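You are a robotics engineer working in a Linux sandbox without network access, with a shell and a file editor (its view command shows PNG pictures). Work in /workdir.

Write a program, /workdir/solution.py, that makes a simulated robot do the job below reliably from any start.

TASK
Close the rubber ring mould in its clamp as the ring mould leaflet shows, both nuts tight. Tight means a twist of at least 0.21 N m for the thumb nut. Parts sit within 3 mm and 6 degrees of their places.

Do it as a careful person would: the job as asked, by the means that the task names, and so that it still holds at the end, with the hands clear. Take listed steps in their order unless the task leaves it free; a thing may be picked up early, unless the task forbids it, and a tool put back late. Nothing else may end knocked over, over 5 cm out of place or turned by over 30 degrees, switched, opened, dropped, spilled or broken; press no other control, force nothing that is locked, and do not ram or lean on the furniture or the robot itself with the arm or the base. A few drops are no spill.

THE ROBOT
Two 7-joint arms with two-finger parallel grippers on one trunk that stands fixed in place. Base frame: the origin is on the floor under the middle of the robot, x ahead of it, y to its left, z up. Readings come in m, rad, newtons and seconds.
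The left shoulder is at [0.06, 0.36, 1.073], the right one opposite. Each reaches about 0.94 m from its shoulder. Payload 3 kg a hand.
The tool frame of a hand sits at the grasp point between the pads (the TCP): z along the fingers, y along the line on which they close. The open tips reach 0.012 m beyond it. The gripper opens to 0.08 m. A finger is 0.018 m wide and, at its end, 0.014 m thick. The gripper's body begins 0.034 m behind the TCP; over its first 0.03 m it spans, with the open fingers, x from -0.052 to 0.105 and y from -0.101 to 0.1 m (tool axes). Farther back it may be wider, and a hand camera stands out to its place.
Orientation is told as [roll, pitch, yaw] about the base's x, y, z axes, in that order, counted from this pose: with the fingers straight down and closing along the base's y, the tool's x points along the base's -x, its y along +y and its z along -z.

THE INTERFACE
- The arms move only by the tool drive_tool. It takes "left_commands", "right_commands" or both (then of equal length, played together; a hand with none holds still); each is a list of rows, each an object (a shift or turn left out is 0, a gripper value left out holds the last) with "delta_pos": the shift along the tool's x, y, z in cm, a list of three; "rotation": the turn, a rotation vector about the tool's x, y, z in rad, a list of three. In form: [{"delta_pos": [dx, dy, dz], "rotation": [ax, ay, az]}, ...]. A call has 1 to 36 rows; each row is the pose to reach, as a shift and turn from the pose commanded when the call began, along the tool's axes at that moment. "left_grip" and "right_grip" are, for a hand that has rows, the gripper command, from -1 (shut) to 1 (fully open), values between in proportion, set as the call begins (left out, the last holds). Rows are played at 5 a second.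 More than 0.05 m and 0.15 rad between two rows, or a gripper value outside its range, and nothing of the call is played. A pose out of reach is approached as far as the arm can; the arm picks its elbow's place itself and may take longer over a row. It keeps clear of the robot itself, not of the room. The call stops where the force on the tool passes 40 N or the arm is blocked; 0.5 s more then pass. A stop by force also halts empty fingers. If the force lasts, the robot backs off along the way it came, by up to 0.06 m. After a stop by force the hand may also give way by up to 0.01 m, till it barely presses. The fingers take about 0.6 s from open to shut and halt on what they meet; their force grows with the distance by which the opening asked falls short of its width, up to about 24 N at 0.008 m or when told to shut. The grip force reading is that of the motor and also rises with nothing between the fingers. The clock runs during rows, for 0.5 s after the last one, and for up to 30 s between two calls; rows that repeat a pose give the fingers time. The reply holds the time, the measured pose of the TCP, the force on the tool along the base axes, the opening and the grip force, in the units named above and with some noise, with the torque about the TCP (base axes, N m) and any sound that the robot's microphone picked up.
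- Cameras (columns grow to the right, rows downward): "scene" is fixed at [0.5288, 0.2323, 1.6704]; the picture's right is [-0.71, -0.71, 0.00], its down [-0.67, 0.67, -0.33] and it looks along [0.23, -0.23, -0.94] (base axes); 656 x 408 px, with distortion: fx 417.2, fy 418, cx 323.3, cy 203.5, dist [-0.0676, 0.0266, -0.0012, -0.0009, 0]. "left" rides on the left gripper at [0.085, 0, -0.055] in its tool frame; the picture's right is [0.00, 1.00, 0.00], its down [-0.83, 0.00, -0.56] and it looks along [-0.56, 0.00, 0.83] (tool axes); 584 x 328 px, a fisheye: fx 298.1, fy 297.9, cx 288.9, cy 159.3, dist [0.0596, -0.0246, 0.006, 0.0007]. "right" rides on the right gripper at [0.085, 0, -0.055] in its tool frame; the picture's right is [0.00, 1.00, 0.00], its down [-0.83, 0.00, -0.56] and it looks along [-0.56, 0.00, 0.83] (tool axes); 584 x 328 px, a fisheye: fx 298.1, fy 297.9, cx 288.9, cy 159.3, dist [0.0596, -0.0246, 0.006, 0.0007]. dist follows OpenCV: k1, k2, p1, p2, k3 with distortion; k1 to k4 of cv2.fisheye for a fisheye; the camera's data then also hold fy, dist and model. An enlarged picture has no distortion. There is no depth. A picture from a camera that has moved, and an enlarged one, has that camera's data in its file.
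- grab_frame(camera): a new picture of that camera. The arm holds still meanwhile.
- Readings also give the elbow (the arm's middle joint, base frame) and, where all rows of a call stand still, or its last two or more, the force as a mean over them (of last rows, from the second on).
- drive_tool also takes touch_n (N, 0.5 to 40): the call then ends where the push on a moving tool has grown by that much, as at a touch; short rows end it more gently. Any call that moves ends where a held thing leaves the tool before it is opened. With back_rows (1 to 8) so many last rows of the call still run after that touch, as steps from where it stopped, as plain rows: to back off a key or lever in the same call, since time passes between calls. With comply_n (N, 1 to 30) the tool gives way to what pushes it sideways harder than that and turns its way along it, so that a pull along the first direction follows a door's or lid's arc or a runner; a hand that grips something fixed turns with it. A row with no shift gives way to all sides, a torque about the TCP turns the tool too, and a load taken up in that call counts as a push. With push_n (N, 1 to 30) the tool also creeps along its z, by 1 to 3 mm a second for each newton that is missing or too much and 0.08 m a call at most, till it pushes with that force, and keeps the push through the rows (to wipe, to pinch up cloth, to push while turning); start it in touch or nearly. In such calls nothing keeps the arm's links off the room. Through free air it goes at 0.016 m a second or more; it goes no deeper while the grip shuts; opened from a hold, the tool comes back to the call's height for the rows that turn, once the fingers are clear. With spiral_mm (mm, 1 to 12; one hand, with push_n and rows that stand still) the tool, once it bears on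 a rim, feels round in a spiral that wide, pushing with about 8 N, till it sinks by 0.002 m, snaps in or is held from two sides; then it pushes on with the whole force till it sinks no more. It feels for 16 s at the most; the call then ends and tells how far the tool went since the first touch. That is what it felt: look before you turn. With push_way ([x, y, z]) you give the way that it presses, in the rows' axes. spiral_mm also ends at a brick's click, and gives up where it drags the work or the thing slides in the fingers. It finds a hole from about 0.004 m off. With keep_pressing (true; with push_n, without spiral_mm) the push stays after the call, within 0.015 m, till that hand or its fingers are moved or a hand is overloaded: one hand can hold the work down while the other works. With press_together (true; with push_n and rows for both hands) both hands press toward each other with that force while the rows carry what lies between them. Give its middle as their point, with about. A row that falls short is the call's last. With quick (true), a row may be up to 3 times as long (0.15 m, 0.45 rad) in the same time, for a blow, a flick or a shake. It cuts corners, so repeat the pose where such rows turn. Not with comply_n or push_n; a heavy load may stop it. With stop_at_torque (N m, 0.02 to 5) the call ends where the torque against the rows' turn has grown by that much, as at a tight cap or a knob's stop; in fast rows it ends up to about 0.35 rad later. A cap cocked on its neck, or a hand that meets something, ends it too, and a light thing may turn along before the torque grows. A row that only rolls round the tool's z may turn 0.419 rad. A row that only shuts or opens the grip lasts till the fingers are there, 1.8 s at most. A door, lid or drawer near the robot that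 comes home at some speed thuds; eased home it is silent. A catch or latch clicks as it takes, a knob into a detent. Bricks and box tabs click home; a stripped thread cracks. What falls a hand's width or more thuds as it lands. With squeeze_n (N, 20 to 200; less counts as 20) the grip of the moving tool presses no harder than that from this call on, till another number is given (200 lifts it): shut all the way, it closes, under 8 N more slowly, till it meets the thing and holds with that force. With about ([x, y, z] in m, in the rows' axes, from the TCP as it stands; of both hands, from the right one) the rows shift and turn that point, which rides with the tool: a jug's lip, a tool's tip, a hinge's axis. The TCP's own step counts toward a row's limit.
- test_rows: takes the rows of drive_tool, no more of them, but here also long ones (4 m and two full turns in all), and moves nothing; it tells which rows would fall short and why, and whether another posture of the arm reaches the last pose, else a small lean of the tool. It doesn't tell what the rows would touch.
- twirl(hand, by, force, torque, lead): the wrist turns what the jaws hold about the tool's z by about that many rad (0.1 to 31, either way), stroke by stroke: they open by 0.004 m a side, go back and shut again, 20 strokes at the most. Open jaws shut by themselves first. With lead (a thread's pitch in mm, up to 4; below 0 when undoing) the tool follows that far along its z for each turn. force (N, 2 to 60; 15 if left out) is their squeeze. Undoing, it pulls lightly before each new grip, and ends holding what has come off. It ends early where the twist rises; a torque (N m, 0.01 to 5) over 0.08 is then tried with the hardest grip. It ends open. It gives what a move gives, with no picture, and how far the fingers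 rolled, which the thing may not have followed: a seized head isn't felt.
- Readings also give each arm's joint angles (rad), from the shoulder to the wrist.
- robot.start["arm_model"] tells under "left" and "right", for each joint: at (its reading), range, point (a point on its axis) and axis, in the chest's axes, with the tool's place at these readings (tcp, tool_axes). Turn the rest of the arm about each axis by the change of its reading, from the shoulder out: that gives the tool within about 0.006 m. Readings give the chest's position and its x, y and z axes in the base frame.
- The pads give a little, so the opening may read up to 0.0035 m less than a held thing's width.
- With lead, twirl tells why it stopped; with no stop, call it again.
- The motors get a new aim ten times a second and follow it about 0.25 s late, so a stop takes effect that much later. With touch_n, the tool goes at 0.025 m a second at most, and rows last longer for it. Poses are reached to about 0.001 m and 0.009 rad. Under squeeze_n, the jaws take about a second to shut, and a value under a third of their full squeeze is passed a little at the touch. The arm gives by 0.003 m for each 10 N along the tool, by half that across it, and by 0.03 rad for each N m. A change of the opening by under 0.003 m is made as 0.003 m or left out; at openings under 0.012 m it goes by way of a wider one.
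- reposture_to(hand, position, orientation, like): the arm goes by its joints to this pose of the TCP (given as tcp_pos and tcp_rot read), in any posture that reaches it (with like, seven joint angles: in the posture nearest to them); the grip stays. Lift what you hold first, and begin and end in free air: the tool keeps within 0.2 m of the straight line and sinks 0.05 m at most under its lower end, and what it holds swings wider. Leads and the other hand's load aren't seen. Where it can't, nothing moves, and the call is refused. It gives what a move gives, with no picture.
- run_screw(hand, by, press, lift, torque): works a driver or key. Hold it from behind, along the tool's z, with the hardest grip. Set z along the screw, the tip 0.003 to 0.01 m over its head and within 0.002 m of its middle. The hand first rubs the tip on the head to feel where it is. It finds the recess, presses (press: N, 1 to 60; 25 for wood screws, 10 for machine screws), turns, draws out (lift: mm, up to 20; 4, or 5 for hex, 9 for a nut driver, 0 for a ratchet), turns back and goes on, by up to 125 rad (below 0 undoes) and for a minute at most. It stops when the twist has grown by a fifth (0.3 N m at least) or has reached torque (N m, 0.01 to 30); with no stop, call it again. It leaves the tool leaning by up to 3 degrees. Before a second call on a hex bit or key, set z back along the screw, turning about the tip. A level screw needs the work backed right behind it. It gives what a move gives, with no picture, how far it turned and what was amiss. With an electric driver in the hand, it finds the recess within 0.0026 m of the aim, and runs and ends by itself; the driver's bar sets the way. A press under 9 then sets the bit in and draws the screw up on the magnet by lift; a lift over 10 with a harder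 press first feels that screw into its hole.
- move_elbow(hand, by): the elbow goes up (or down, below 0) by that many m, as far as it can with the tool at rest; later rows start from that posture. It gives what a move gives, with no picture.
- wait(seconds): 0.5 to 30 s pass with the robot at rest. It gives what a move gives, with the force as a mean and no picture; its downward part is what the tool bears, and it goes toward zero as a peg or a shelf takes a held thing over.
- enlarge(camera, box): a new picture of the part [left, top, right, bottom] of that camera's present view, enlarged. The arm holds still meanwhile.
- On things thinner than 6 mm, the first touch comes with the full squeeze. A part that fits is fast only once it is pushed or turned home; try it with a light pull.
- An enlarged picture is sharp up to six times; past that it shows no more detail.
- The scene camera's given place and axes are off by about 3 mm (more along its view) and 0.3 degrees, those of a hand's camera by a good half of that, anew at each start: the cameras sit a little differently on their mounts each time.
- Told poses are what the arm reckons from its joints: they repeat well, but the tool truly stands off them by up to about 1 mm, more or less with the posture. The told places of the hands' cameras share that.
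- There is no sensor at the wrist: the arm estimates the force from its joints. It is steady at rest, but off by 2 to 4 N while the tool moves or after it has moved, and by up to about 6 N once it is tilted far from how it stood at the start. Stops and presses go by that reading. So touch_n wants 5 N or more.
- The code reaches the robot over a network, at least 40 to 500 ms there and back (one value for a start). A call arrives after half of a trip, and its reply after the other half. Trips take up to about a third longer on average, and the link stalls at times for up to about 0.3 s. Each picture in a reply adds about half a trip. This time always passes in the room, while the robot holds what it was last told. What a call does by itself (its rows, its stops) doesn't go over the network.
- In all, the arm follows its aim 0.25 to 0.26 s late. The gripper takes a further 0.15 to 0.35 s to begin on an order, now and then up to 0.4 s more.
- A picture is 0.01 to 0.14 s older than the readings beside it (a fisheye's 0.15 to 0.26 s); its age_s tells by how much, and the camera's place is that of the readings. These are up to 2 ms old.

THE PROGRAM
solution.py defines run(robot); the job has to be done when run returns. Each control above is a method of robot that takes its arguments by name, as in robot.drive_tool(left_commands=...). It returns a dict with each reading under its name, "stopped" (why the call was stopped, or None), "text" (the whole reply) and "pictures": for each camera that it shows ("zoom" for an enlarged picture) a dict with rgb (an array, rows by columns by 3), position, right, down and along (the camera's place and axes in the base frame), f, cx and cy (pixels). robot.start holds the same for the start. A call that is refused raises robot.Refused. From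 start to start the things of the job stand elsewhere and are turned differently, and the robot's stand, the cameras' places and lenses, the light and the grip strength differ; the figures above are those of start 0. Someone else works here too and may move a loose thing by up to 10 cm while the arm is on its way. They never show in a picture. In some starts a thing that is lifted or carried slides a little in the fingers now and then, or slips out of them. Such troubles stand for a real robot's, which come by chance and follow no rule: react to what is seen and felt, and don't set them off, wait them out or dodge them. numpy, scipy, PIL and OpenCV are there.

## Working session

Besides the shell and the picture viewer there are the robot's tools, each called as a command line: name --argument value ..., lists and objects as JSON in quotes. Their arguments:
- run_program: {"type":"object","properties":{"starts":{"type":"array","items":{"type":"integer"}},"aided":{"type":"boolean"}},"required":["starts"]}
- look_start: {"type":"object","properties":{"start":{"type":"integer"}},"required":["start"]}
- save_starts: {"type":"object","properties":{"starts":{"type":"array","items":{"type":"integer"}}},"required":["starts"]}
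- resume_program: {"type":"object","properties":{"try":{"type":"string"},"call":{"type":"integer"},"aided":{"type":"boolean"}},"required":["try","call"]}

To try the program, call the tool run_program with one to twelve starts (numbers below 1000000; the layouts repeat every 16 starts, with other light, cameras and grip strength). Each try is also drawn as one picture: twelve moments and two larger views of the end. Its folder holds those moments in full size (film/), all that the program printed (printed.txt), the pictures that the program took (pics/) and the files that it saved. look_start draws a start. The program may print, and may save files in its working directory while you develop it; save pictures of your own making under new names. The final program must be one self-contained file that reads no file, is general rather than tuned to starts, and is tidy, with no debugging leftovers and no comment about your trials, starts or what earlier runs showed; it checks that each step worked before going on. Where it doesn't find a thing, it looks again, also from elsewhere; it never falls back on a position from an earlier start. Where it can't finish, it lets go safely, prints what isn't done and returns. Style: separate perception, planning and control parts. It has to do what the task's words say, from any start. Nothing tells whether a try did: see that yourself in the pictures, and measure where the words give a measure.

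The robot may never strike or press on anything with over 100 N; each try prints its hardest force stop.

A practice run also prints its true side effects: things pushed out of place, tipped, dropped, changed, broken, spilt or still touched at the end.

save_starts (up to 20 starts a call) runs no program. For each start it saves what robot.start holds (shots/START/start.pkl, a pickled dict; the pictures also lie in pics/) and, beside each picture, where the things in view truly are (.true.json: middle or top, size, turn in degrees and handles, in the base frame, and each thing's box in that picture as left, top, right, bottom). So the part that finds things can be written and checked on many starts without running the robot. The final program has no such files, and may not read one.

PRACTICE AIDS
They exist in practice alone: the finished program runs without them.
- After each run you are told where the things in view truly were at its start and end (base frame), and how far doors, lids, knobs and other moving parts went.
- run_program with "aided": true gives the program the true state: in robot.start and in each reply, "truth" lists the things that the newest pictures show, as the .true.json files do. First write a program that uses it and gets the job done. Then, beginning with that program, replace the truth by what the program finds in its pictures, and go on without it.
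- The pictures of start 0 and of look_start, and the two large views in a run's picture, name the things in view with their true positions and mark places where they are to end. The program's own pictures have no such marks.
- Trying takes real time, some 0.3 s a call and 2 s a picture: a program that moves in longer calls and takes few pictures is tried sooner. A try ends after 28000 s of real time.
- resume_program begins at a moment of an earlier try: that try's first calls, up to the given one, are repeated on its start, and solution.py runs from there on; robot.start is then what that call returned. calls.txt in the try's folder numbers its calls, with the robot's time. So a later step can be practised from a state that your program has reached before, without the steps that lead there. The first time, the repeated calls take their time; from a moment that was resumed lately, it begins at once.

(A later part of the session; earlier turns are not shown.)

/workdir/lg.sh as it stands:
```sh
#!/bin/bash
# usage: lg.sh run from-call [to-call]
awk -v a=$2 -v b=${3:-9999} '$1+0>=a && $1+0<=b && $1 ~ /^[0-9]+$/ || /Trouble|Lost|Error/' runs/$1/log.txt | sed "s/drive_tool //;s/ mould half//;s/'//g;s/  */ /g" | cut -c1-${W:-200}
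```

```bash
cd /workdir; cat src/47_plan.py
```

```text
FINGER_GAP = 4 * MM
HOVER = 45 * MM
TIP_HEIGHTS = {CLAMP: 13.5 * MM, YELLOW: 6 * MM, PINK: 2.5 * MM, PLATE: 2 * MM, STOUT: 10 * MM, SLIM: 10 * MM,
               NUT: 4 * MM, BUSH: 21 * MM}
GRIP_OFFSETS = {CLAMP: (9 * MM,), YELLOW: (0.0, 6 * MM, -6 * MM), PINK: (0.0, 6 * MM, -6 * MM), PLATE: (0.0, 6 * MM, -6 * MM)}
TILTS = (0.0, -0.2, 0.2, -0.35, 0.35, -0.5, -0.65)
TIPPING_TILTS = ((-0.87, 0.51), (0.51, -0.87))
RIGHT_ANGLE_TILTS = ((0.51, 0.51 - np.pi / 2),)
STEADY_TILTS = tuple(zip(TILTS, TILTS))
DRAG_HEIGHTS = (2 * MM, BASE_TOP + 2 * MM, RIB_TOP + 2 * MM)


@lru_cache
def hand_skin(opening):
    """Points on the hand in the tool's frame; all but the fingers are drawn a little too large."""
    fingers = [solid.skin(5 * MM) for solid in hand_solids(opening) if all(solid is not part for part in HAND_BODY)]
    return np.concatenate(fingers + [solid.grown(3 * MM).skin(9 * MM) for solid in HAND_BODY + [HAND_CAMERA]])


class Terrain:
    """The height of all that stands on the table, widened by a tight, a fair and a wide margin."""

    def __init__(self, scene, without=()):
        heights = np.zeros(Grid.SHAPE, np.float32)
        skins = [transform(pose, solid.skin(1.0)) for solids, pose in scene.bodies(without) for solid in solids]
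        for skin in sorted(skins, key=lambda points: points[:, 2].max()):
            Grid.paint(heights, skin, float(skin[:, 2].max() - scene.table))
        self.heights, self.table = np.maximum(heights, scene.clutter), scene.table
        self.room = Grid.depth_inside((self.heights == 0) & scene.bare)
        sunk = np.where(self.heights > 0, self.heights, np.float32(-3 * MM))
        self.levels = [cv2.dilate(sunk, cv2.getStructuringElement(cv2.MORPH_ELLIPSE, (size, size))) for size in (3, 7, 13)]

    def clearances(self, points):
        cells = Grid.cells(points)
        return np.array([(points[:, 2] - level[cells]).min() for level in self.levels]) - self.table

    def engulfs(self, points):
        return bool((points[..., 2] < self.table + self.heights[Grid.cells(points)]).any())

    def room_around(self, shape, pose):
        """How wide a strip of bare table would lie around the part at this pose."""
        return float(self.room[Grid.cells(transform(pose, shape.footprint))].min())


def pose_cost(reach, terrain, tool, skin):
    """Low for an upright pose well within reach and clear of everything, infinite for one that cannot be taken."""
    slack, roll_slack, lean = reach.slack(tool), reach.roll_slack(tool), np.pi - lean_of(tool)
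    if slack < 0 or roll_slack < 0 or (lean > 0.7 and reach.bend(tool) < 0.45):
        return np.inf
    touching = terrain.clearances(transform(tool, skin)) < 0.5 * MM
    if touching[0]:
        return np.inf
    strain = 10 * max(0.0, 0.05 - slack) + 200 * max(0.0, 0.012 - slack) + 0.5 * max(0.0, 1 - roll_slack)
    return 1.5 * touching[1] + 0.5 * touching[2] + strain + lean


def route(reach, terrain, start, roll, goal, skin, step):
    """Poses that rise as far as needed, cross over all things, and come down on the goal."""
    for level in np.arange(min(start[2, 3], goal[2, 3]), terrain.table + 0.36, 10 * MM):
        first, last = (raised(pose, max(0.0, level - pose[2, 3])) for pose in (start, goal))
        if all(terrain.clearances(transform(pose, skin))[2] > 10 * MM for pose in [first] + reach.path(first, roll, last, 12 * MM, 0.1)):
            corners = [start, first, last, goal]
            return [pose for a, b in zip(corners, corners[1:]) if not np.allclose(a, b) for pose in reach.path(a, roll, b, step)]
    return reach.path(start, roll, goal, step)


def sweep(start, end, step=4 * MM, turn_step=0.05):
    """Flat poses, in small steps, along which a thing slides from start to end."""
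    shift, turn = end[:3, 3] - start[:3, 3], wrapped(yaw_of(end) - yaw_of(start))
    count = int(max(np.linalg.norm(shift) / step, abs(turn) / turn_step)) + 1
    return [shifted(start, share * shift) @ flat_pose(yaw=share * turn) for share in np.linspace(0, 1, count + 1)[1:]]


@dataclass
class Place:
    """Where a part is to go: a pose on a host, or on the table. It may first catch as high as entry above it.

    It may be let go as high as loose_fit, to settle by its weight, or as high as push_fit, to be pressed in from above.
    """

    offset: np.ndarray
    host: Thing = None
    entry: float = 0.0
    loose_fit: float = 0.0
    push_fit: float = 0.0

    @property
    def pose(self):
        return self.offset if self.host is None else self.host.pose @ self.offset


@dataclass
class Move:
    """One pick and place, or a slide along the table; grip is the tool's pose in the part's frame."""

    side: str
    thing: Thing
    grip: np.ndarray
    place: Place
    cost: float
    slides: bool = False

    @property
    def shape(self):
        return as_gripped(self.thing.shape, self.grip)

    @property
    def tools(self):
        return [self.thing.pose @ self.grip, self.place.pose @ self.grip]


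@dataclass
class Drag:
    """The fingertips are set down behind a thing, at the tool pose start, and draw it along the table by shift."""

    side: str
    thing: Thing
    start: np.ndarray
    opening: float
    shift: np.ndarray
    cost: float

    @property
    def tools(self):
        return [self.start]


@dataclass
class Turn:
    """A part's turn in the job as foreseen: its place, what will stand around then, and the move that does it."""

    thing: Thing
    place: Place
    terrain: Terrain
    move: Move


def assembly_steps(scene):
    """The parts and their places, in the leaflet's order."""
    sunk = HALF_HEIGHT - BORE_DEPTH
    return [(scene.yellow, Place(flat_pose(z=BASE_TOP), scene.clamp, RIB_TOP - BASE_TOP)),
            (scene.stout, Place(flat_pose(*STOUT_BORE, sunk), scene.yellow, BORE_DEPTH)),
            (scene.slim, Place(flat_pose(*SLIM_BORE, sunk), scene.yellow, BORE_DEPTH)),
            (scene.pink, Place(flat_pose(z=HALF_HEIGHT), scene.yellow, STOUT.height - BORE_DEPTH)),
            (scene.plate, Place(flat_pose(z=PLATE_TOP - PLATE_HEIGHT), scene.clamp, STUD_TOP - PLATE_TOP + PLATE_HEIGHT, loose_fit=20 * MM)),
            *[(nut, Place(flat_pose(*stud, THREAD_START), scene.clamp, STUD_TOP - THREAD_START)) for nut, stud in zip(scene.nuts, STUDS)],
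            (scene.bush, Place(flat_pose(*SPRUE, HALF_HEIGHT + PLATE_HEIGHT - STEM_LENGTH), scene.pink, STEM_LENGTH, push_fit=9 * MM))]


def tool_height(tips, tilt):
    """How high the TCP is when the lowest corner of the tilted fingers is at the height tips."""
    return tips + FINGER_TIP * np.cos(tilt) + 9.5 * MM * abs(np.sin(tilt))


def grip_pose(shape, yaw, tilt=0.0, offset=0.0):
    return flat_pose(yaw=yaw) @ make_pose((-offset, 0, tool_height(TIP_HEIGHTS[shape], tilt)), tool_axes(0.0, tilt))


def pressing_pose(axes, point):
    """The tool pose with these axes at which the lowest part of the shut fingertips lies on the point."""
    lowest = np.array([9 * MM * np.clip(-10 * axes[2, 0], -1, 1), 0.0, FINGER_TIP])
    return make_pose(point - axes @ lowest, axes)


def as_gripped(shape, grip):
    """The shape with the width that it has between the fingers: a toppled part may be taken by its ends."""
    span = np.ptp(corners_of((shape.solids, inverse(grip)))[:, 1])
    return replace(shape, width=span, soft=False) if abs(span - shape.width) > 2 * MM and shape is not CLAMP else shape


def opening_for(shape):
    return min(shape.width + 2 * FINGER_GAP, FULL_OPENING)


def grip_yaws(shape):
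    if shape.is_round:
        return ALL_YAWS
    return ALL_YAWS[1::2] if shape is NUT else (0.0, np.pi)


def righting_tilts(thing):
    """The tool's tilts before and after it tips a toppled part; onto a narrow foot it has to be a full quarter turn."""
    onto_narrow_foot = thing.shape is BUSH if thing.lies else thing.shape.soft
    return RIGHT_ANGLE_TILTS if onto_narrow_foot else TIPPING_TILTS


def holds_on(thing, tipping):
    """Where the fingers may take a part however it lies: (cost, heading, point of its underside).

    To be tipped it is taken near the end that is to come up; only to be carried, also farther in or by both its ends.
    The bush is never taken by its stem.
    """
    shape, axis = thing.shape, thing.pose[:3, 2]
    middle, lying = thing.middle, thing.lies
    upward, depth = (unit(UP - axis[2] * axis), shape.width / 2) if lying else (np.sign(axis[2]) * axis, shape.height / 2)
    if shape is BUSH and thing.stands:
        depth -= STEM_LENGTH
    if not lying and shape.period < np.pi:
        turns, insets = grip_yaws(shape), (4.5 * MM,)
    elif tipping:
        turns, insets = (0.0,) if lying and not shape.reversible else (0.0, np.pi), (4.5 * MM,)
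    else:
        turns, insets = np.arange(4) * np.pi / 2, (shape.width / 2, 12 * MM, 4.5 * MM)
    for turn, inset in itertools.product(turns, insets):
        heading = thing.heading + turn
        ahead = unit(np.cross(rotation(UP * heading)[:, 1], upward))
        outward = ((corners_of((shape.solids, thing.pose)) - middle) @ ahead).max() - inset
        spot = middle + outward * ahead - depth * upward
        if shape is not BUSH or (spot - middle) @ axis > -2 * MM:
            yield 60 * abs(inset - insets[0]), heading, spot


def dragging_tools(skin):
    """Ways to set the fingers down behind a part that is to go against the x of its skin's frame: (cost, tool, opening).

    They stand apart, side by side, or, less steadily, shut and turned any way.
    """
    rear = skin[skin[:, 0] > skin[:, 0].max() - 5 * MM]
    spread = round(float(np.clip(np.ptp(skin[:, 1]) - 21 * MM, 0.0, 0.06)), 3)
    stances = [(0.0, yaw, spread, 0.0) for yaw in (0.0, np.pi)]
    stances += [(1.5 + 2 * abs(np.sin(2 * yaw)) + 200 * abs(aside), yaw, 0.0, aside)
                for yaw in ALL_YAWS[::2] for aside in {0.0, spread / 4, -spread / 4}]
    for (awkward, yaw, opening, aside), tilt, tips in itertools.product(stances, (*TILTS, 0.5), DRAG_HEIGHTS):
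        axes = tool_axes(yaw, tilt)
        tool = make_pose((0, aside, tool_height(tips, tilt)) - FINGER_TIP * axes[:, 2] * (1, 1, 0), axes)
        hand = transform(tool, hand_skin(opening))
        front = hand[hand[:, 2] < rear[:, 2].max() + 2 * MM, 0].min(initial=0.0)
        if front > -25 * MM and tips + 4 * MM < rear[np.abs(rear[:, 1] - aside) < opening / 2 + 7 * MM, 2].max(initial=0.0):
            yield awkward + 2 * abs(tilt) + 20 * tips, flat_pose(rear[:, 0].max() + FINGER_GAP - front) @ tool, opening


def cheapest(moves, among=None):
    """The cheapest of the first so many moves that are possible, or None."""
    possible = (move for move in moves if np.isfinite(move.cost))
    return min(itertools.islice(possible, among), key=lambda move: move.cost, default=None)


class Planner:
    """Chooses hands, grips, free spots and viewpoints."""

    def __init__(self, scene, reaches):
        self.scene, self.reaches = scene, reaches
        self.failures = []

    def note_failure(self, side, tools):
        """Remember tool poses at which something went wrong, so that other ways are preferred."""
        self.failures += [(side, tool) for tool in tools]

    def cost(self, side, terrain, tool, opening):
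        failed = sum(other == side and is_near(tool, pose, 5 * MM, 0.15) for other, pose in self.failures)
        return pose_cost(self.reaches[side], terrain, tool, hand_skin(opening)) + 0.6 * failed

    def handiest(self, tools, terrain, opening, aim, favoured=None):
        """The hand and the tool pose that cost least, earlier poses being preferred."""
        options = [(self.cost(side, terrain, tool, opening) + 0.005 * rank + 0.15 * (side != favoured), side, rank)
                   for rank, tool in enumerate(tools) for side in self.reaches]
        cost, side, rank = min(options, default=(np.inf, None, None))
        if not np.isfinite(cost):
            raise Trouble(f"{aim} is out of reach")
        return side, tools[rank]

    def grip_costs(self, side, terrain, shape, pose, yaws, tilt, offset):
        costs = {yaw: self.cost(side, terrain, pose @ grip_pose(shape, yaw, tilt, offset), opening_for(shape)) for yaw in yaws}
        return {yaw: cost for yaw, cost in costs.items() if np.isfinite(cost)}

    def move_to(self, thing, place, terrain):
        """The best single pick and place that takes the thing there, or None."""
        shape = thing.shape
        any_turn = shape.period < np.pi
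        tilts = TILTS[:1] if shape is NUT and place.host else TILTS
        best, let_go_at = None, raised(place.pose, place.push_fit / 3)
        for tilt, offset, side in itertools.product(tilts, GRIP_OFFSETS.get(shape, (0.0,)), self.reaches):
            base = (6 if any_turn else 12) * abs(tilt) + 50 * abs(offset)
            if best and base >= best.cost:
                continue
            picks = self.grip_costs(side, terrain, shape, thing.pose, grip_yaws(shape), tilt, offset)
            puts = picks and self.grip_costs(side, terrain, shape, let_go_at, ALL_YAWS if any_turn else (0.0, np.pi), tilt, offset)
            for (pick_yaw, pick_cost), (put_yaw, put_cost) in itertools.product(picks.items(), puts.items()):
                if any_turn or abs(wrapped(put_yaw - pick_yaw, shape.period)) < 0.01:
                    turn = abs(wrapped(yaw_of(place.pose) + put_yaw - yaw_of(thing.pose) - pick_yaw))
                    cost = base + pick_cost + put_cost + 0.1 * turn
                    if best is None or cost < best.cost:
                        turned = replace(place, offset=place.offset @ flat_pose(yaw=put_yaw - pick_yaw))
                        best = Move(side, thing, grip_pose(shape, pick_yaw, tilt, offset), turned, cost)
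        return best

    def foresee(self):
        """Play the rest of the job through; returns each remaining part's turn."""
        turns = []
        with self.scene.supposing():
            for thing, place in assembly_steps(self.scene):
                if thing not in self.scene.mounted:
                    terrain = Terrain(self.scene, [thing])
                    fixed = replace(place, host=Thing(place.host.shape, place.host.pose))
                    turns.append(Turn(thing, fixed, terrain, self.move_to(thing, place, terrain) if thing.stands else None))
                    thing.pose = place.pose
                    self.scene.mounted.append(thing)
        return turns

    def onward_cost(self, turn, pose):
        """How hard it is to go on with the part from this pose: to its place or, if it has toppled, a quarter turn up."""
        thing = Thing(turn.thing.shape, pose)
        if thing.stands:
            thing.pose = flat_pose(*pose[:2, 3], self.scene.table, yaw_of(pose))
            return move.cost if (move := self.move_to(thing, turn.place, turn.terrain)) else np.inf
        return grips[0][0] if (grips := self.free_grips(thing, turn.terrain, righting_tilts(thing))) else np.inf

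    def pick_cost(self, thing, terrain):
        """How hard it is to pick the part up at all."""
        if thing.stands:
< truncated lines 311-332 >
...       """The best of the first few moves of the thing to a free spot that let the job go on, or None."""
        terrain = Terrain(self.scene, self.scene.carried_with(thing))
        moves = []
        if self.move_to(thing, Place(thing.pose), terrain):
            for cost, pose in itertools.islice(self.free_spots(thing, terrain, turns, wanted), 300):
                move = self.move_to(thing, Place(pose), terrain)
                if move and np.isfinite(total := cost + move.cost + cost_after(move)):
                    moves.append(replace(move, cost=total))
                if len(moves) == 14:
                    break
        return cheapest(moves)

    def upright_slacks(self, position):
        tool = make_pose(position + UP * 16 * MM, FINGERS_DOWN)
        return np.array([reach.slack(tool) for reach in self.reaches.values()])

    def move_aside(self, turn, wanted=lambda position: True):
        """A move to a free spot from which the part can go straight to its place in its turn, or None."""
        def suits(pose):
            return wanted(pose[:3, 3]) and (self.upright_slacks(pose[:3, 3])[able] > 0.02).any()

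        able = self.upright_slacks(turn.place.pose[:3, 3]) > 0
        turns = (0.0,) if turn.thing.shape.period < np.pi else np.arange(-3, 5) * np.pi / 4
        return self.best_spot_move(turn.thing, turns, suits, lambda move: self.onward_cost(turn, move.place.pose))

    def drag_ends(self, turn, terrain, solid_ground, flat, way):
        """Shifts along the way that leave the part, lying flat, where it can be gripped, each with the cost of going on."""
        shape = turn.thing.shape
        core = transform(turn.thing.pose, shape.padded(-3.5 * MM)[0].skin(4 * MM))
        shoved, grippable = False, np.isfinite(self.pick_cost(turn.thing, terrain)) and lean_of(turn.thing.pose) < 0.05
        for shift in np.outer(np.arange(10, 200, 10) * MM, way):
            if solid_ground.engulfs(core + 1.1 * shift):
                return
            shoved |= terrain.engulfs(core + shift)
            if (room := terrain.room_around(shape, end := shifted(flat, shift))) > 6 * MM:
                onward = min(self.onward_cost(turn, end), np.inf if grippable else 4 + self.pick_cost(Thing(shape, end), terrain))
                yield onward + 20 * np.linalg.norm(shift) + 50 * max(0.0, 0.02 - room) + 8 * shoved, shift

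    def drags_by(self, thing, terrain, frame, onward, shift):
        """Drags of the thing by a shift against the frame's x, the handiest first."""
        skin = transform(inverse(frame) @ thing.pose, np.concatenate([solid.skin(4 * MM) for solid in thing.shape.solids]))
        stages = np.linspace(0, 1.1, int(np.linalg.norm(shift) / (8 * MM)) + 2)[:, None] * shift
        for (awkward, tool, opening), side in itertools.product(sorted(dragging_tools(skin), key=lambda way: way[0]), self.reaches):
            costs = list(itertools.takewhile(np.isfinite, (self.cost(side, terrain, shifted(frame @ tool, stage), opening) for stage in stages)))
            if len(costs) == len(stages):
                yield Drag(side, thing, frame @ tool, opening, shift, onward + awkward + max(costs))

    def drag_clear(self, turn):
        """A drag that brings a part out to where it can be gripped, and off whatever it leans on; or None.

        Small parts may be shoved along if there is no other way.
        """
        thing, drags = turn.thing, []
        small = [part for part in self.scene.loose if part.shape.width <= NUT.width]
        terrain, solid_ground = Terrain(self.scene, [thing]), Terrain(self.scene, [thing, *small])
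        flat = flat_pose(*thing.middle[:2], self.scene.table, thing.heading)
        for frame in (flat @ flat_pose(yaw=yaw) for yaw in ALL_YAWS[::3 if thing in small else 6]):
            ends = [end for end in self.drag_ends(turn, terrain, solid_ground, flat, -frame[:3, 0]) if np.isfinite(end[0])]
            for onward, shift in ends[:1] + sorted(ends[1:], key=lambda end: end[0])[:1]:
                drags += itertools.islice(self.drags_by(thing, terrain, frame, onward, shift), 20)
        return cheapest(drags)

    def free_grips(self, thing, terrain, tilts):
        """Grips on a part however it lies, with the first of two tilts; the best first: (cost, side, grip, later tilt)."""
        top, grips = corners_of((thing.shape.solids, thing.pose))[:, 2].max(), []
        for (awkward, heading, spot), (tilt, later), turn in itertools.product(holds_on(thing, tilts is not STEADY_TILTS), tilts, (0.0, np.pi)):
            height = max(max(spot[2], self.scene.table) + tool_height(2 * MM, tilt), top - 20 * MM)
            tool = make_pose((*spot[:2], height), tool_axes(heading + turn, tilt))
            gripped = as_gripped(thing.shape, grip := inverse(thing.pose) @ tool)
            if (tilt == later or (tilt > later) == (turn > 0)) and gripped.width < FULL_OPENING - FINGER_GAP:
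                awkward += 3 * (thing.stands and gripped is not thing.shape)
                grips += [(awkward + self.cost(side, terrain, tool, opening_for(gripped)), side, grip, later) for side in self.reaches]
        return sorted((grip for grip in grips if np.isfinite(grip[0])), key=lambda grip: grip[0])

    def free_moves(self, thing, terrain, tilts):
        """Moves of a part, however it lies, to roomy spots, with the tool going from the first of two tilts to the second."""
        grips = self.free_grips(thing, terrain, tilts)[:3]
        spots = self.free_spots(thing, terrain, (0.0,), lambda pose: terrain.room_around(thing.shape, pose) > 25 * MM
                                and self.upright_slacks(pose[:3, 3]).max() > 0.05) if grips else ()
        for (spot_cost, spot), (grip_cost, side, grip, tilt) in itertools.product(itertools.islice(spots, 40), grips):
            opening, load = opening_for(as_gripped(thing.shape, grip)), corners_of((thing.shape.solids, inverse(grip)))
            crowding = 25 * max(0.0, 0.17 - np.linalg.norm(spot[:2, 3] - self.scene.clamp.position[:2]))
            crowding += 40 * max(0.0, 0.08 - terrain.room[Grid.cells(spot[:3, 3])]) * thing.shape.is_round
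            for yaw in ALL_YAWS:
                tool = make_pose(spot[:3, 3], tool_axes(yaw, tilt))
                tool = raised(tool, max(self.scene.table - transform(tool, load)[:, 2].min(), tool_height(1.5 * MM, tilt)))
                if terrain.room[Grid.cells(transform(tool, load))].min() > 10 * MM:
                    cost = 0.3 * spot_cost + grip_cost + crowding + self.cost(side, terrain, tool, opening)
                    yield Move(side, thing, grip, Place(tool @ inverse(grip)), cost)

    def tip_up(self, turn):
        """A move that tips a toppled part a quarter turn up, if possible where it is easy to go on with; or None."""
        moves = sorted(self.free_moves(turn.thing, turn.terrain, righting_tilts(turn.thing)), key=lambda move: move.cost)[:300]
        handy = (move for move in moves if move.cost < moves[0].cost + 2 and self.onward_cost(turn, move.place.pose) < 2.5)
        return next(handy, cheapest(moves))

    def carry_clear(self, turn):
        """A move by any grip that brings a part out to where the job can go on with it, or None."""
        moves = (replace(move, cost=move.cost + self.onward_cost(turn, move.place.pose))
                 for move in self.free_moves(turn.thing, turn.terrain, STEADY_TILTS) if np.isfinite(move.cost))
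        return cheapest(moves, among=60)

    def neighbour_aside(self, thing, turns):
        """A move that takes the nearest loose part away from the thing, or None."""
        near = [turn for turn in turns if turn.thing.stands and thing.gap_to(turn.thing.position) < 0.05]
        moves = (self.move_aside(turn, lambda position: thing.gap_to(position) > 0.1)
                 for turn in sorted(near, key=lambda turn: thing.gap_to(turn.thing.position)))
        return next(filter(None, moves), None)

    def rescues(self, turn, later_turns):
        """Ways, the best first, to go on with a part that has toppled or is hemmed in; None for each that is not open."""
        thing = turn.thing
        if thing.shape is not PLATE:
            yield None if thing.stands else self.tip_up(turn)
            yield self.carry_clear(turn)
        yield self.neighbour_aside(thing, later_turns)
        yield self.drag_clear(turn)
        yield self.clamp_out_of_way(thing)

    def stands_in_another(self, thing):
        return any(other.pose is not None and other.shape.width > thing.shape.width and other.gap_to(thing.position) < 0
                   for other in self.scene.loose)

    def studs_workable(self, pose, margin):
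        """Whether an upright tool reaches both studs and can turn right round on them."""
        sweep = np.concatenate([transform(grip_pose(NUT, yaw), hand_skin(0.04))[::3] for yaw in ALL_YAWS])
        seats = [transform(pose, (*stud, PLATE_TOP)) for stud in STUDS]
        return (all(self.upright_slacks(seat).max() > margin for seat in seats)
                and all((sweep[:, 2] + PLATE_TOP - self.scene.clutter[Grid.cells(sweep + seat)]).min() > 3 * margin for seat in seats))

    def nut_grip(self, nut, favoured):
        """The hand and its upright pose for turning a nut on its stud."""
        terrain, pose = Terrain(self.scene, [nut]), flat_pose(*nut.position, yaw_of(nut.pose))
        inward = heading_of(self.scene.clamp.position - nut.position) - yaw_of(pose)
        options = [(cost + 0.3 * (side != favoured) + 0.2 * abs(wrapped(yaw - inward)), side, yaw) for side in self.reaches
                   for yaw, cost in self.grip_costs(side, terrain, NUT, pose, grip_yaws(NUT), 0.0, 0.0).items()]
        if not options:
            raise Trouble("a nut is out of reach")
        _, side, yaw = min(options)
        return side, pose @ grip_pose(NUT, yaw)

    def wringing_stroke(self, side, nut):
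        """The pose at a nut from which the hand can roll farthest clockwise, up to half a turn, and that angle."""
        reach, pose = self.reaches[side], flat_pose(*nut.position)
        costs = self.grip_costs(side, Terrain(self.scene, [nut]), NUT, pose, ALL_YAWS, 0.0, 0.0)
        yaws = sorted(ALL_YAWS, key=lambda yaw: -reach.roll(pose @ grip_pose(NUT, yaw)))
        half_turns = [yaws[first:first + len(yaws) // 2 + 1] for first in range(len(yaws))]
        strokes = [list(itertools.takewhile(lambda yaw: yaw in costs, half_turn)) for half_turn in half_turns]
        best = max(strokes, key=lambda stroke: (len(stroke), -sum(costs[yaw] for yaw in stroke)))
        if len(best) <= len(yaws) // 4:
            raise Trouble("there is no room to turn a nut")
        return pose @ grip_pose(NUT, best[0]), ALL_YAWS[len(best) - 1]

    def push_at(self, thing, spot, favoured):
        """A hand, and its most upright pose with the shut fingertips on a spot of a mounted part."""
        tools = [pressing_pose(tool_axes(yaw, tilt), spot) for tilt in TILTS for yaw in ALL_YAWS]
        return self.handiest(tools, Terrain(self.scene, [thing]), 0.0, f"the {thing.name}", favoured)

    def job_cost(self, clamp_move):
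        with self.scene.supposing():
            self.scene.move_stack(clamp_move.place.pose)
            return sum(min(turn.move.cost, 8.0) if turn.move else 8.0 for turn in self.foresee())

    def best_clamp_move(self, cost_after):
        """The clamp is heavy for the fingers: it is slid if there is a free way, with little turning, and only otherwise lifted."""
        clamp, terrain = self.scene.clamp, Terrain(self.scene, self.scene.stack)

        def has_free_way(end):
            return all(terrain.room_around(CLAMP, pose) > 3 * MM for pose in sweep(clamp.pose, end)[2:])

        def sliding_cost(move):
            tools = (pose @ move.grip for pose in sweep(clamp.pose, move.place.pose))
            free = has_free_way(move.place.pose) and all(np.isfinite(self.cost(move.side, terrain, tool, CLAMP.width)) for tool in tools)
            return cost_after(move) + 8 * abs(wrapped(yaw_of(move.place.pose) - yaw_of(clamp.pose))) if free else np.inf

        for margin in (16 * MM, 10 * MM):
            slides = [self.best_spot_move(clamp, {turn, -turn}, lambda pose: self.studs_workable(pose, margin) and has_free_way(pose), sliding_cost)
                      for turn in (0.0, 0.45, 0.9, 1.35)]
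            if any(slides):
                return replace(min(filter(None, slides), key=lambda move: move.cost), slides=True)
        return self.best_spot_move(clamp, np.arange(-3, 4) * 0.45, lambda pose: self.studs_workable(pose, 13 * MM), cost_after)

    def clamp_out_of_way(self, thing):
        """A move of the clamp that lets a hand get at a part beside it, or None."""
        def cost_after(move):
            with self.scene.supposing():
                self.scene.move_stack(move.place.pose)
                return 2 * self.pick_cost(thing, Terrain(self.scene, [thing]))

        now, without = (self.pick_cost(thing, Terrain(self.scene, [thing, *absent])) for absent in ((), self.scene.stack))
        hemmed_in = np.isinf(now) and np.isfinite(without) and self.scene.clamp.gap_to(thing.position) > 0
        return self.best_clamp_move(cost_after) if hemmed_in else None

    def clamp_move(self):
        """A move of the clamp to where its nuts can be turned; None if it stands so already."""
        if self.studs_workable(self.scene.clamp.pose, (2 if self.scene.mounted else 7) * MM):
            return None
        move = self.best_clamp_move(self.job_cost)
        if move is None and not self.studs_workable(self.scene.clamp.pose, 0.0):
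            raise Trouble("there is no spot at which the clamp's nuts can be turned")
        return move

    def next_move(self):
        """What to do next: make room for a part that could not be taken in its turn, or else mount the next one."""
        turns = self.foresee()
        for turn in turns:
            if turn.thing.stands and (turn.move is None or self.stands_in_another(turn.thing)):
                move = self.move_aside(turn) or (self.drag_clear(turn) if turn.thing.shape is PLATE else None)
                if move:
                    return move
        thing = turns[0].thing
        if thing.pose is None:
            raise Trouble(f"the {thing.name} was not found")
        move = turns[0].move or next(filter(None, self.rescues(turns[0], turns[1:])), None)
        if move is None:
            raise Trouble(f"the {thing.name} cannot be brought to its place")
        return move

    def bare_spot(self):
        """A hand, and its pose with the fingertips on bare table near the clamp."""
        terrain = Terrain(self.scene)
        spots = [Grid.place(cell) for cell in 10 * np.argwhere(terrain.room[::10, ::10] > 30 * MM)]
        spots = sorted(spots, key=lambda spot: np.linalg.norm(spot - self.scene.clamp.position[:2]))[:150]
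        tools = [flat_pose(*spot, self.scene.table + FINGER_TIP) @ make_pose(axes=FINGERS_DOWN) for spot in spots]
        return self.handiest(tools, terrain, 0.02, "the bare table")
```

```bash
cd /workdir; cat runs/079_start18/printed.txt | tail -20; W=200 ./lg.sh 079_start18 118 170 | grep -v " fit " ; echo ------; cat runs/079_start3/printed.txt | tail -30
```

```text
67 Set back: the part slipped out of the fingers.
121 Set back: the part slipped out of the fingers.
168 Set back: the slim core cannot be brought to its place.
212 Set back: the slim core cannot be brought to its place.
260 Set back: the slim core is not where it was.
296 Set back: the slim core cannot be brought to its place.
296 EXC KeyboardInterrupt('stuck')
118 310 l n=1 {left_grip: -1.0} p=[695.4 99.9 762. ] F=[-0.3 -0.2 -2.2] Mz=0.12 w=14.0/29 j3=0.16 j7=-1.87 ez=1.21 | 
118 310 line_up 
119 312 l n=4 {} p=[695.5 100.1 777.5] F=[ 1.4 0.6 -1.7] Mz=0.07 w=14.0/29 j3=0.17 j7=-1.87 ez=1.22 | 
120 316 l n=17 {} p=[574.8 42.4 821.1] F=[ 1.2 -0.1 -2. ] Mz=-0.18 w=14.0/29 j3=0.07 j7=-1.20 ez=1.30 | 
120 316 CHAOS drop slim core at [574.7 42.3 800.1] rel=[ 8. 2.8 60. ]
121 318 l n=5 {left_grip: -0.15} p=[528.3 20.4 830.2] F=[ 0.8 1.1 -1.5] Mz=-0.09 w=34.1/0 j3=0.05 j7=-0.92 ez=1.32 | 
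121 318 PRINT Set back: the part slipped out of the fingers.
122 320 l n=1 {left_grip: 0.05} p=[528.2 20.3 830.1] F=[ 0.6 1.1 -1.6] Mz=-0.09 w=42.0/0 j3=0.05 j7=-0.92 ez=1.32 | 
123 321 l n=4 {} p=[528.2 20.1 845.3] F=[-1.9 0.8 -1.5] Mz=0.01 w=42.0/0 j3=0.06 j7=-0.93 ez=1.32 | 
124 326 l n=18 {left_grip: 1.0} p=[ 378.3 498.8 1074.1] F=[-1.8 -1.5 -0.8] Mz=0.17 w=80.0/0 j3=-0.31 j7=-0.22 ez=1.37 | 
125 328 reposture_to l n=0 {hand: left, position: [0.3799, 0.5002, 1.073], orientation: [0.0, 0.0, 0.0], like: [-0.41, -0.5, 0.0, 2.5, 0.0, 1.1, -0.41]} p=[ 379.7 499.8 1073.1] F=[-1.6 0.6 -1.7] Mz=0.
126 331 r n=13 {right_grip: 1.0} p=[ 517.6 -159.1 1087.9] F=[-2.3 1.6 0. ] Mz=0.08 w=79.8/0 j3=0.60 j7=0.38 ez=1.38 | 
128 335 r n=9 {right_grip: 1.0} p=[ 696. -159.2 1080.7] F=[-0.9 0.1 0. ] Mz=0.03 w=79.8/0 j3=0.54 j7=0.43 ez=1.28 | 
130 340 r n=16 {right_grip: 1.0} p=[ 380.3 -500.4 1072.3] F=[ 0.8 0.2 -1.1] Mz=0.12 w=79.8/0 j3=0.14 j7=-0.50 ez=1.38 | 
131 343 l n=13 {left_grip: 1.0} p=[ 517.8 158.9 1090.6] F=[-1.1 -0.1 -0.3] Mz=-0.10 w=80.0/0 j3=0.59 j7=0.38 ez=1.38 | 
133 347 l n=9 {left_grip: 1.0} p=[ 696.9 158.2 1081.7] F=[-2.3 0.5 -2.1] Mz=0.05 w=80.0/0 j3=0.54 j7=0.42 ez=1.27 | 
134 347 survey -> []
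135 357 l n=11 {left_grip: 1.0} p=[548. 43.1 875. ] F=[ 0.1 2.1 -0.4] Mz=-0.07 w=80.0/0 j3=0.61 j7=0.33 ez=1.33 | 
136 357 INPLACE slim core False mounted=False [(1.4, 0, 0.28), (2.1, 0, 0.24), (0.2, 7, 0.29)]
137 364 l n=28 {left_grip: 1.0} p=[703.9 198.5 908.7] F=[-0.2 -0.1 -2.6] Mz=0.13 w=80.0/0 j3=1.01 j7=-2.65 ez=1.25 | 
139 369 l n=17 {left_grip: 1.0} p=[666.2 256.4 908.7] F=[0.4 1. 0.4] Mz=0.12 w=80.0/0 j3=0.84 j7=-1.28 ez=1.31 | 
141 373 l n=12 {left_grip: 1.0} p=[660.5 198.7 964.9] F=[-1.2 -1.2 -0.6] Mz=-0.04 w=80.0/0 j3=0.61 j7=-0.41 ez=1.29 | 
143 377 l n=12 {left_grip: 1.0} p=[607.6 220.8 909.4] F=[-0.2 0.7 -0.2] Mz=-0.16 w=80.0/0 j3=0.64 j7=0.19 ez=1.35 | 
145 382 l n=17 {left_grip: 1.0} p=[642.8 160.3 908.4] F=[-0.9 -0.3 -1.4] Mz=0.02 w=80.0/0 j3=0.38 j7=1.75 ez=1.33 | 
146 382 ASTRAY slim core v5 spot=[655.6 208.2] False [([0.561, 0.035, 0.779], 0)]
147 395 l n=36 {left_grip: 1.0} p=[584.9 30.2 908.9] F=[-0.9 -0.1 -2. ] Mz=-0.06 w=80.0/0 j3=1.04 j7=-1.62 ez=1.28 | 
148 398 l n=12 {left_grip: 1.0} p=[569.6 -6.1 908.6] F=[ 0.3 0.2 -2.3] Mz=0.03 w=80.0/0 j3=1.17 j7=-2.56 ez=1.25 | 
150 403 l n=17 {left_grip: 1.0} p=[556.4 60.5 909.2] F=[2. 0.1 0.2] Mz=-0.04 w=80.0/0 j3=1.04 j7=-1.19 ez=1.31 | 
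152 407 l n=12 {left_grip: 1.0} p=[529.1 9.5 964.8] F=[-0.9 1.2 -1.5] Mz=0.09 w=80.0/0 j3=0.80 j7=-0.35 ez=1.31 | 
154 411 l n=12 {left_grip: 1.0} p=[488.5 49.4 909. ] F=[ 0.5 0.7 -0.6] Mz=-0.05 w=80.0/0 j3=0.85 j7=0.22 ez=1.36 | 
156 416 l n=17 {left_grip: 1.0} p=[498.4 -18.6 908.7] F=[-0.3 2.7 -0.9] Mz=-0.04 w=80.0/0 j3=0.56 j7=1.80 ez=1.34 | 
157 416 ASTRAY slim core v5 spot=[528.3 20.4] False [([0.561, 0.035, 0.779], 0)]
158 425 l n=36 {left_grip: 1.0} p=[606.8 8.8 909. ] F=[-1.3 -1.5 -1.2] Mz=-0.11 w=80.0/0 j3=1.09 j7=-1.98 ez=1.25 | 
159 428 l n=8 {left_grip: 1.0} p=[623.1 12.6 908.4] F=[ 0.4 -1.3 -1.8] Mz=0.03 w=80.0/0 j3=1.15 j7=-2.58 ez=1.23 | 
161 433 l n=17 {left_grip: 1.0} p=[605.5 78.7 908.7] F=[ 0.2 0. -1.6] Mz=-0.02 w=80.0/0 j3=1.02 j7=-1.18 ez=1.29 | 
163 437 l n=12 {left_grip: 1.0} p=[582.2 25.9 965.8] F=[-1.5 0.4 -1. ] Mz=-0.01 w=80.0/0 j3=0.77 j7=-0.37 ez=1.28 | 
165 441 l n=12 {left_grip: 1.0} p=[539. 61.6 908.3] F=[-0.4 -0.1 -0.4] Mz=-0.14 w=80.0/0 j3=0.82 j7=0.28 ez=1.34 | 
167 446 l n=17 {left_grip: 1.0} p=[553.4 -4.5 908.5] F=[-0.1 1.3 -1.3] Mz=-0.05 w=80.0/0 j3=0.52 j7=1.81 ez=1.33 | 
168 446 ASTRAY slim core v5 spot=[580.4 36.2] False [([0.561, 0.035, 0.779], 0)]
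168 446 PRINT Set back: the slim core cannot be brought to its place.
169 458 l n=18 {left_grip: 1.0} p=[ 380.7 500.4 1072.8] F=[-0.3 -0.4 -2.4] Mz=-0.03 w=80.0/0 j3=-0.08 j7=-0.36 ez=1.38 | 
170 462 r n=13 {right_grip: 1.0} p=[ 517.4 -159.4 1087.5] F=[0.9 1.2 0.9] Mz=-0.09 w=79.8/0 j3=0.68 j7=0.39 ez=1.37 | 
------
63 Set back: the part slipped out of the fingers.
117 Set back: the part slipped out of the fingers.
203 Set back: the part slipped out of the fingers.
232 Set back: the fingers did not close on the thumb nut.
266 Set back: the fingers did not close on the thumb nut.
297 Set back: the fingers did not close on the thumb nut.
398 Set back: the part slipped out of the fingers.
464 Set back: the part slipped out of the fingers.
502 Set back: the sprue bush cannot be brought to its place.
541 Set back: the sprue bush cannot be brought to its place.
579 Set back: the sprue bush cannot be brought to its place.
618 Set back: the sprue bush cannot be brought to its place.
618 EXC KeyboardInterrupt('stuck')
```

```bash
cd /workdir; cat src/35_find.py | sed -n 1,140p; ls runs/079_start18 runs/079_start18/film
```

```text
ON_TABLE = (0.01, 0.01, 0.3 * MM, 0.0003, 0.0003, 0.3)
ANY_HEIGHT = (0.01, 0.01, 0.01, 0.002, 0.002, 0.3)
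IN_STACK = (1 * MM, 1 * MM, 0.1 * MM, 0.0003, 0.0003, 0.02)
ON_STUD = (0.1 * MM, 0.1 * MM, 3 * MM, 0.0003, 0.0003, 0.3)
IN_SEAT = (0.3 * MM, 0.3 * MM, 2 * MM, 0.0003, 0.0003, 0.02)
COCKED = (3 * MM, 3 * MM, 3 * MM, 0.1, 0.1, 0.1)
ASTRAY = (0.01, 0.01, 0.01, 0.3, 0.3, 0.3)
IN_FINGERS = (1 * MM, 0.3 * MM, 2 * MM, 0.002, 0.03, 0.003)
FAIR_SUPPORT, CLEAR_SUPPORT, PLAIN_SUPPORT, FULL_SUPPORT = 0.42, 0.52, 0.6, 0.78


def levelled(pose):
    return flat_pose(*pose[:3, 3], yaw_of(pose))


def fit_resting(views, shape, pose, leeway, others, reach=4 * MM):
    """A fit of a part that is not held.

    A round one has no turn about its axis to be found. Lying, it looks too small, so it is drawn back to its height.
    """
    spins = shape.is_round and abs(pose[2, 2]) > 0.5
    fitted, support = fit_pose(views, shape, pose, leeway[:5] + (1e-3,) if spins else leeway, others, reach=reach)
    if shape.is_round and not spins and leeway is ON_TABLE:
        sight = transform(fitted, UP * shape.height / 2) - views[0].eye
        fitted = shifted(fitted, sight * (pose[2, 3] - fitted[2, 3]) / sight[2])
    return fitted, support


def likeliest(fits):
    """The best of some fits; the first is the one expected, and gives way only to a clearly better one."""
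    expected, *others = fits
    return max([(expected, expected[1] + 0.08)] + [(fit, fit[1]) for fit in others], key=lambda entry: entry[1])[0]


def level_or_cocked(view, shape, fit, others):
    """The fit, unless it is poor and the part is plainly seen to lie cocked there, with one side up on something."""
    if fit[1] > FULL_SUPPORT:
        return fit
    cocked = fit_resting([view], shape, fit[0], COCKED, others)
    return likeliest([fit, cocked]) if cocked[1] > FULL_SUPPORT else fit


def hull_slice(views, masks, z):
    """The cells at height z that the views, bar one in five, show inside their masks; NaN where none looks."""
    layers = np.sort([view.from_above(mask, z) for view, mask in zip(views, masks)], 0)
    return np.take_along_axis(layers, np.isfinite(layers).sum(0, keepdims=True) // 5, 0)[0]


def table_height(views):
    """Roughly the height at which the views agree best on where the table's top shows."""
    def discord(z):
        layers = [view.from_above(view.colours["table"], z) for view in views]
        shared = np.isfinite(layers).sum(0) > 1
        most, least = np.fmax.reduce(layers)[shared], np.fmin.reduce(layers)[shared]
        return (most - least).sum() / max(most.sum(), 1.0) if most.sum() > 2000 else 1.0

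    rough = min(np.arange(0.56, 0.92, 0.02), key=discord)
    return min(rough + np.arange(-16, 17, 4) * MM, key=discord) - 4 * MM


def table_top(bare):
    """The map's cells that lie on the table: the smallest rectangle round all that is seen bare."""
    top = np.zeros(Grid.SHAPE, np.uint8)
    cells = np.argwhere(ndimage.binary_opening(bare, iterations=8))[:, ::-1].astype(np.int32)
    if len(cells):
        cv2.fillConvexPoly(top, cv2.boxPoints(cv2.minAreaRect(cells)).round().astype(np.int32), 1)
    return top > 0


def wide_parts(mask):
    """The parts of a map's mask that are wider than any part of the mould."""
    return Grid.depth_inside(Grid.depth_inside(mask) <= 0.06) < 0.06


def peaks_of(scores, least, spacing):
    """The cells at which a map's scores peak, the highest first and one to a ridge."""
    ridges, count = ndimage.label((scores > least) & (scores > ndimage.maximum_filter(scores, int(spacing / Grid.CELL)) - 1e-4), np.ones((3, 3)))
    return sorted(ndimage.maximum_position(scores, ridges, range(1, count + 1)), key=lambda cell: -scores[cell])


def outline_template(shape, yaw):
    """Weights that add up the cells inside the outline and take off those in a band around it."""
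    corners = shape.outline @ rotation(UP * yaw)[:2, :2].T
    half = int(np.abs(corners).max() / Grid.CELL) + 4
    inside = np.zeros((8 * (2 * half + 1),) * 2, np.uint8)
    cv2.fillConvexPoly(inside, np.rint(8 * (corners[:, ::-1] / Grid.CELL + half) + 3.5).astype(np.int32), 1)
    band = (cv2.distanceTransform(1 - inside, cv2.DIST_L2, 3) < 20) & (inside == 0)
    inside, band = (cv2.resize(part.astype(np.float32), None, fx=1 / 8, fy=1 / 8, interpolation=cv2.INTER_AREA)
                    for part in (inside, band))
    return inside / inside.sum() - band / band.sum()


def outline_matches(views, shape, table, allowed, colours):
    """Poses at which the shape's outline stands out in its colours, the best first, with their scores."""
    shoulder = max(shape.waist, shape.height - 6 * MM)
    evidence = hull_slice(views, [np.any([view.colours[name] for name in colours], 0) for view in views], table + shoulder)
    if shape.waist < shape.height:
        evidence = np.fmin(evidence, hull_slice(views, [~view.colours["table"] for view in views], table + shape.waist))
    evidence = np.nan_to_num(evidence, nan=0.4)
    yaws = np.arange(0, np.pi, np.radians(5)) if shape.period >= np.pi else [0.0]
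    best, best_yaw = np.zeros(Grid.SHAPE, np.float32), np.zeros(Grid.SHAPE, np.float32)
    for yaw in yaws:
        scores = cv2.filter2D(evidence, -1, outline_template(shape, yaw)) * allowed
        best_yaw[scores > best] = yaw
        best = np.maximum(best, scores)
    return [(flat_pose(*Grid.place(cell), table, best_yaw[cell]), float(best[cell])) for cell in peaks_of(best, 0.42, shape.width)[:8]]


def look_alike_turns(shape):
    """Turns that leave the outline as it is, or nearly, but not the part."""
    return {2 * np.pi: (0.0, np.pi), np.pi / 6: (0.0, np.pi / 12)}.get(shape.period, (0.0,))


def fit_any_way_round(view, shape, pose, others):
    fits = [fit_resting([view], shape, pose @ flat_pose(yaw=turn), ON_TABLE, others) for turn in look_alike_turns(shape)]
    return max(fits, key=lambda fit: fit[1])


def fit_held(view, shape, pose, axes, others):
    """Where a held part is, which may have slid or tipped between the fingers; axes are the tool's."""
    fits = []
    for tip, slide in itertools.product((0.0, 0.15, -0.15), (0, 3, 6, -3, 9, 12)):
        guess = nudged(pose, np.concatenate([-UP * slide * MM, axes[:, 1] * tip]))
        fits.append(fit_pose([view], shape, guess, IN_FINGERS, others, reach=2.5 * MM, axes=axes))
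        if fits[-1][1] > FULL_SUPPORT:
            break
    return likeliest(fits)


def fit_view_by_view(views, shape, pose, others):
    """The mean of the fits to each view alone, which bears cameras that disagree a little."""
    shown = [share_shown(view, shape, pose, others) for view in views]
    fits = [fit_resting([view], shape, pose, ON_TABLE, others) for view, share in zip(views, shown) if share > 0.6 * max(shown)]
    if not fits:
        return pose, 0.0
    weights = np.array([support for _, support in fits]) ** 3 + 1e-6
    step = np.average([pose_difference(fitted, pose) for fitted, _ in fits], 0, weights)
    return nudged(pose, step), float(np.mean([support for _, support in fits]))


runs/079_start18:
calls.txt
film
film.png
fits.pkl
log.txt
pics
printed.txt
solution.py
states.z

runs/079_start18/film:
00_0s.png
01_36s.png
02_73s.png
03_97s.png
04_141s.png
05_182s.png
06_260s.png
07_326s.png
08_465s.png
09_589s.png
10_773s.png
11_827s.png
```

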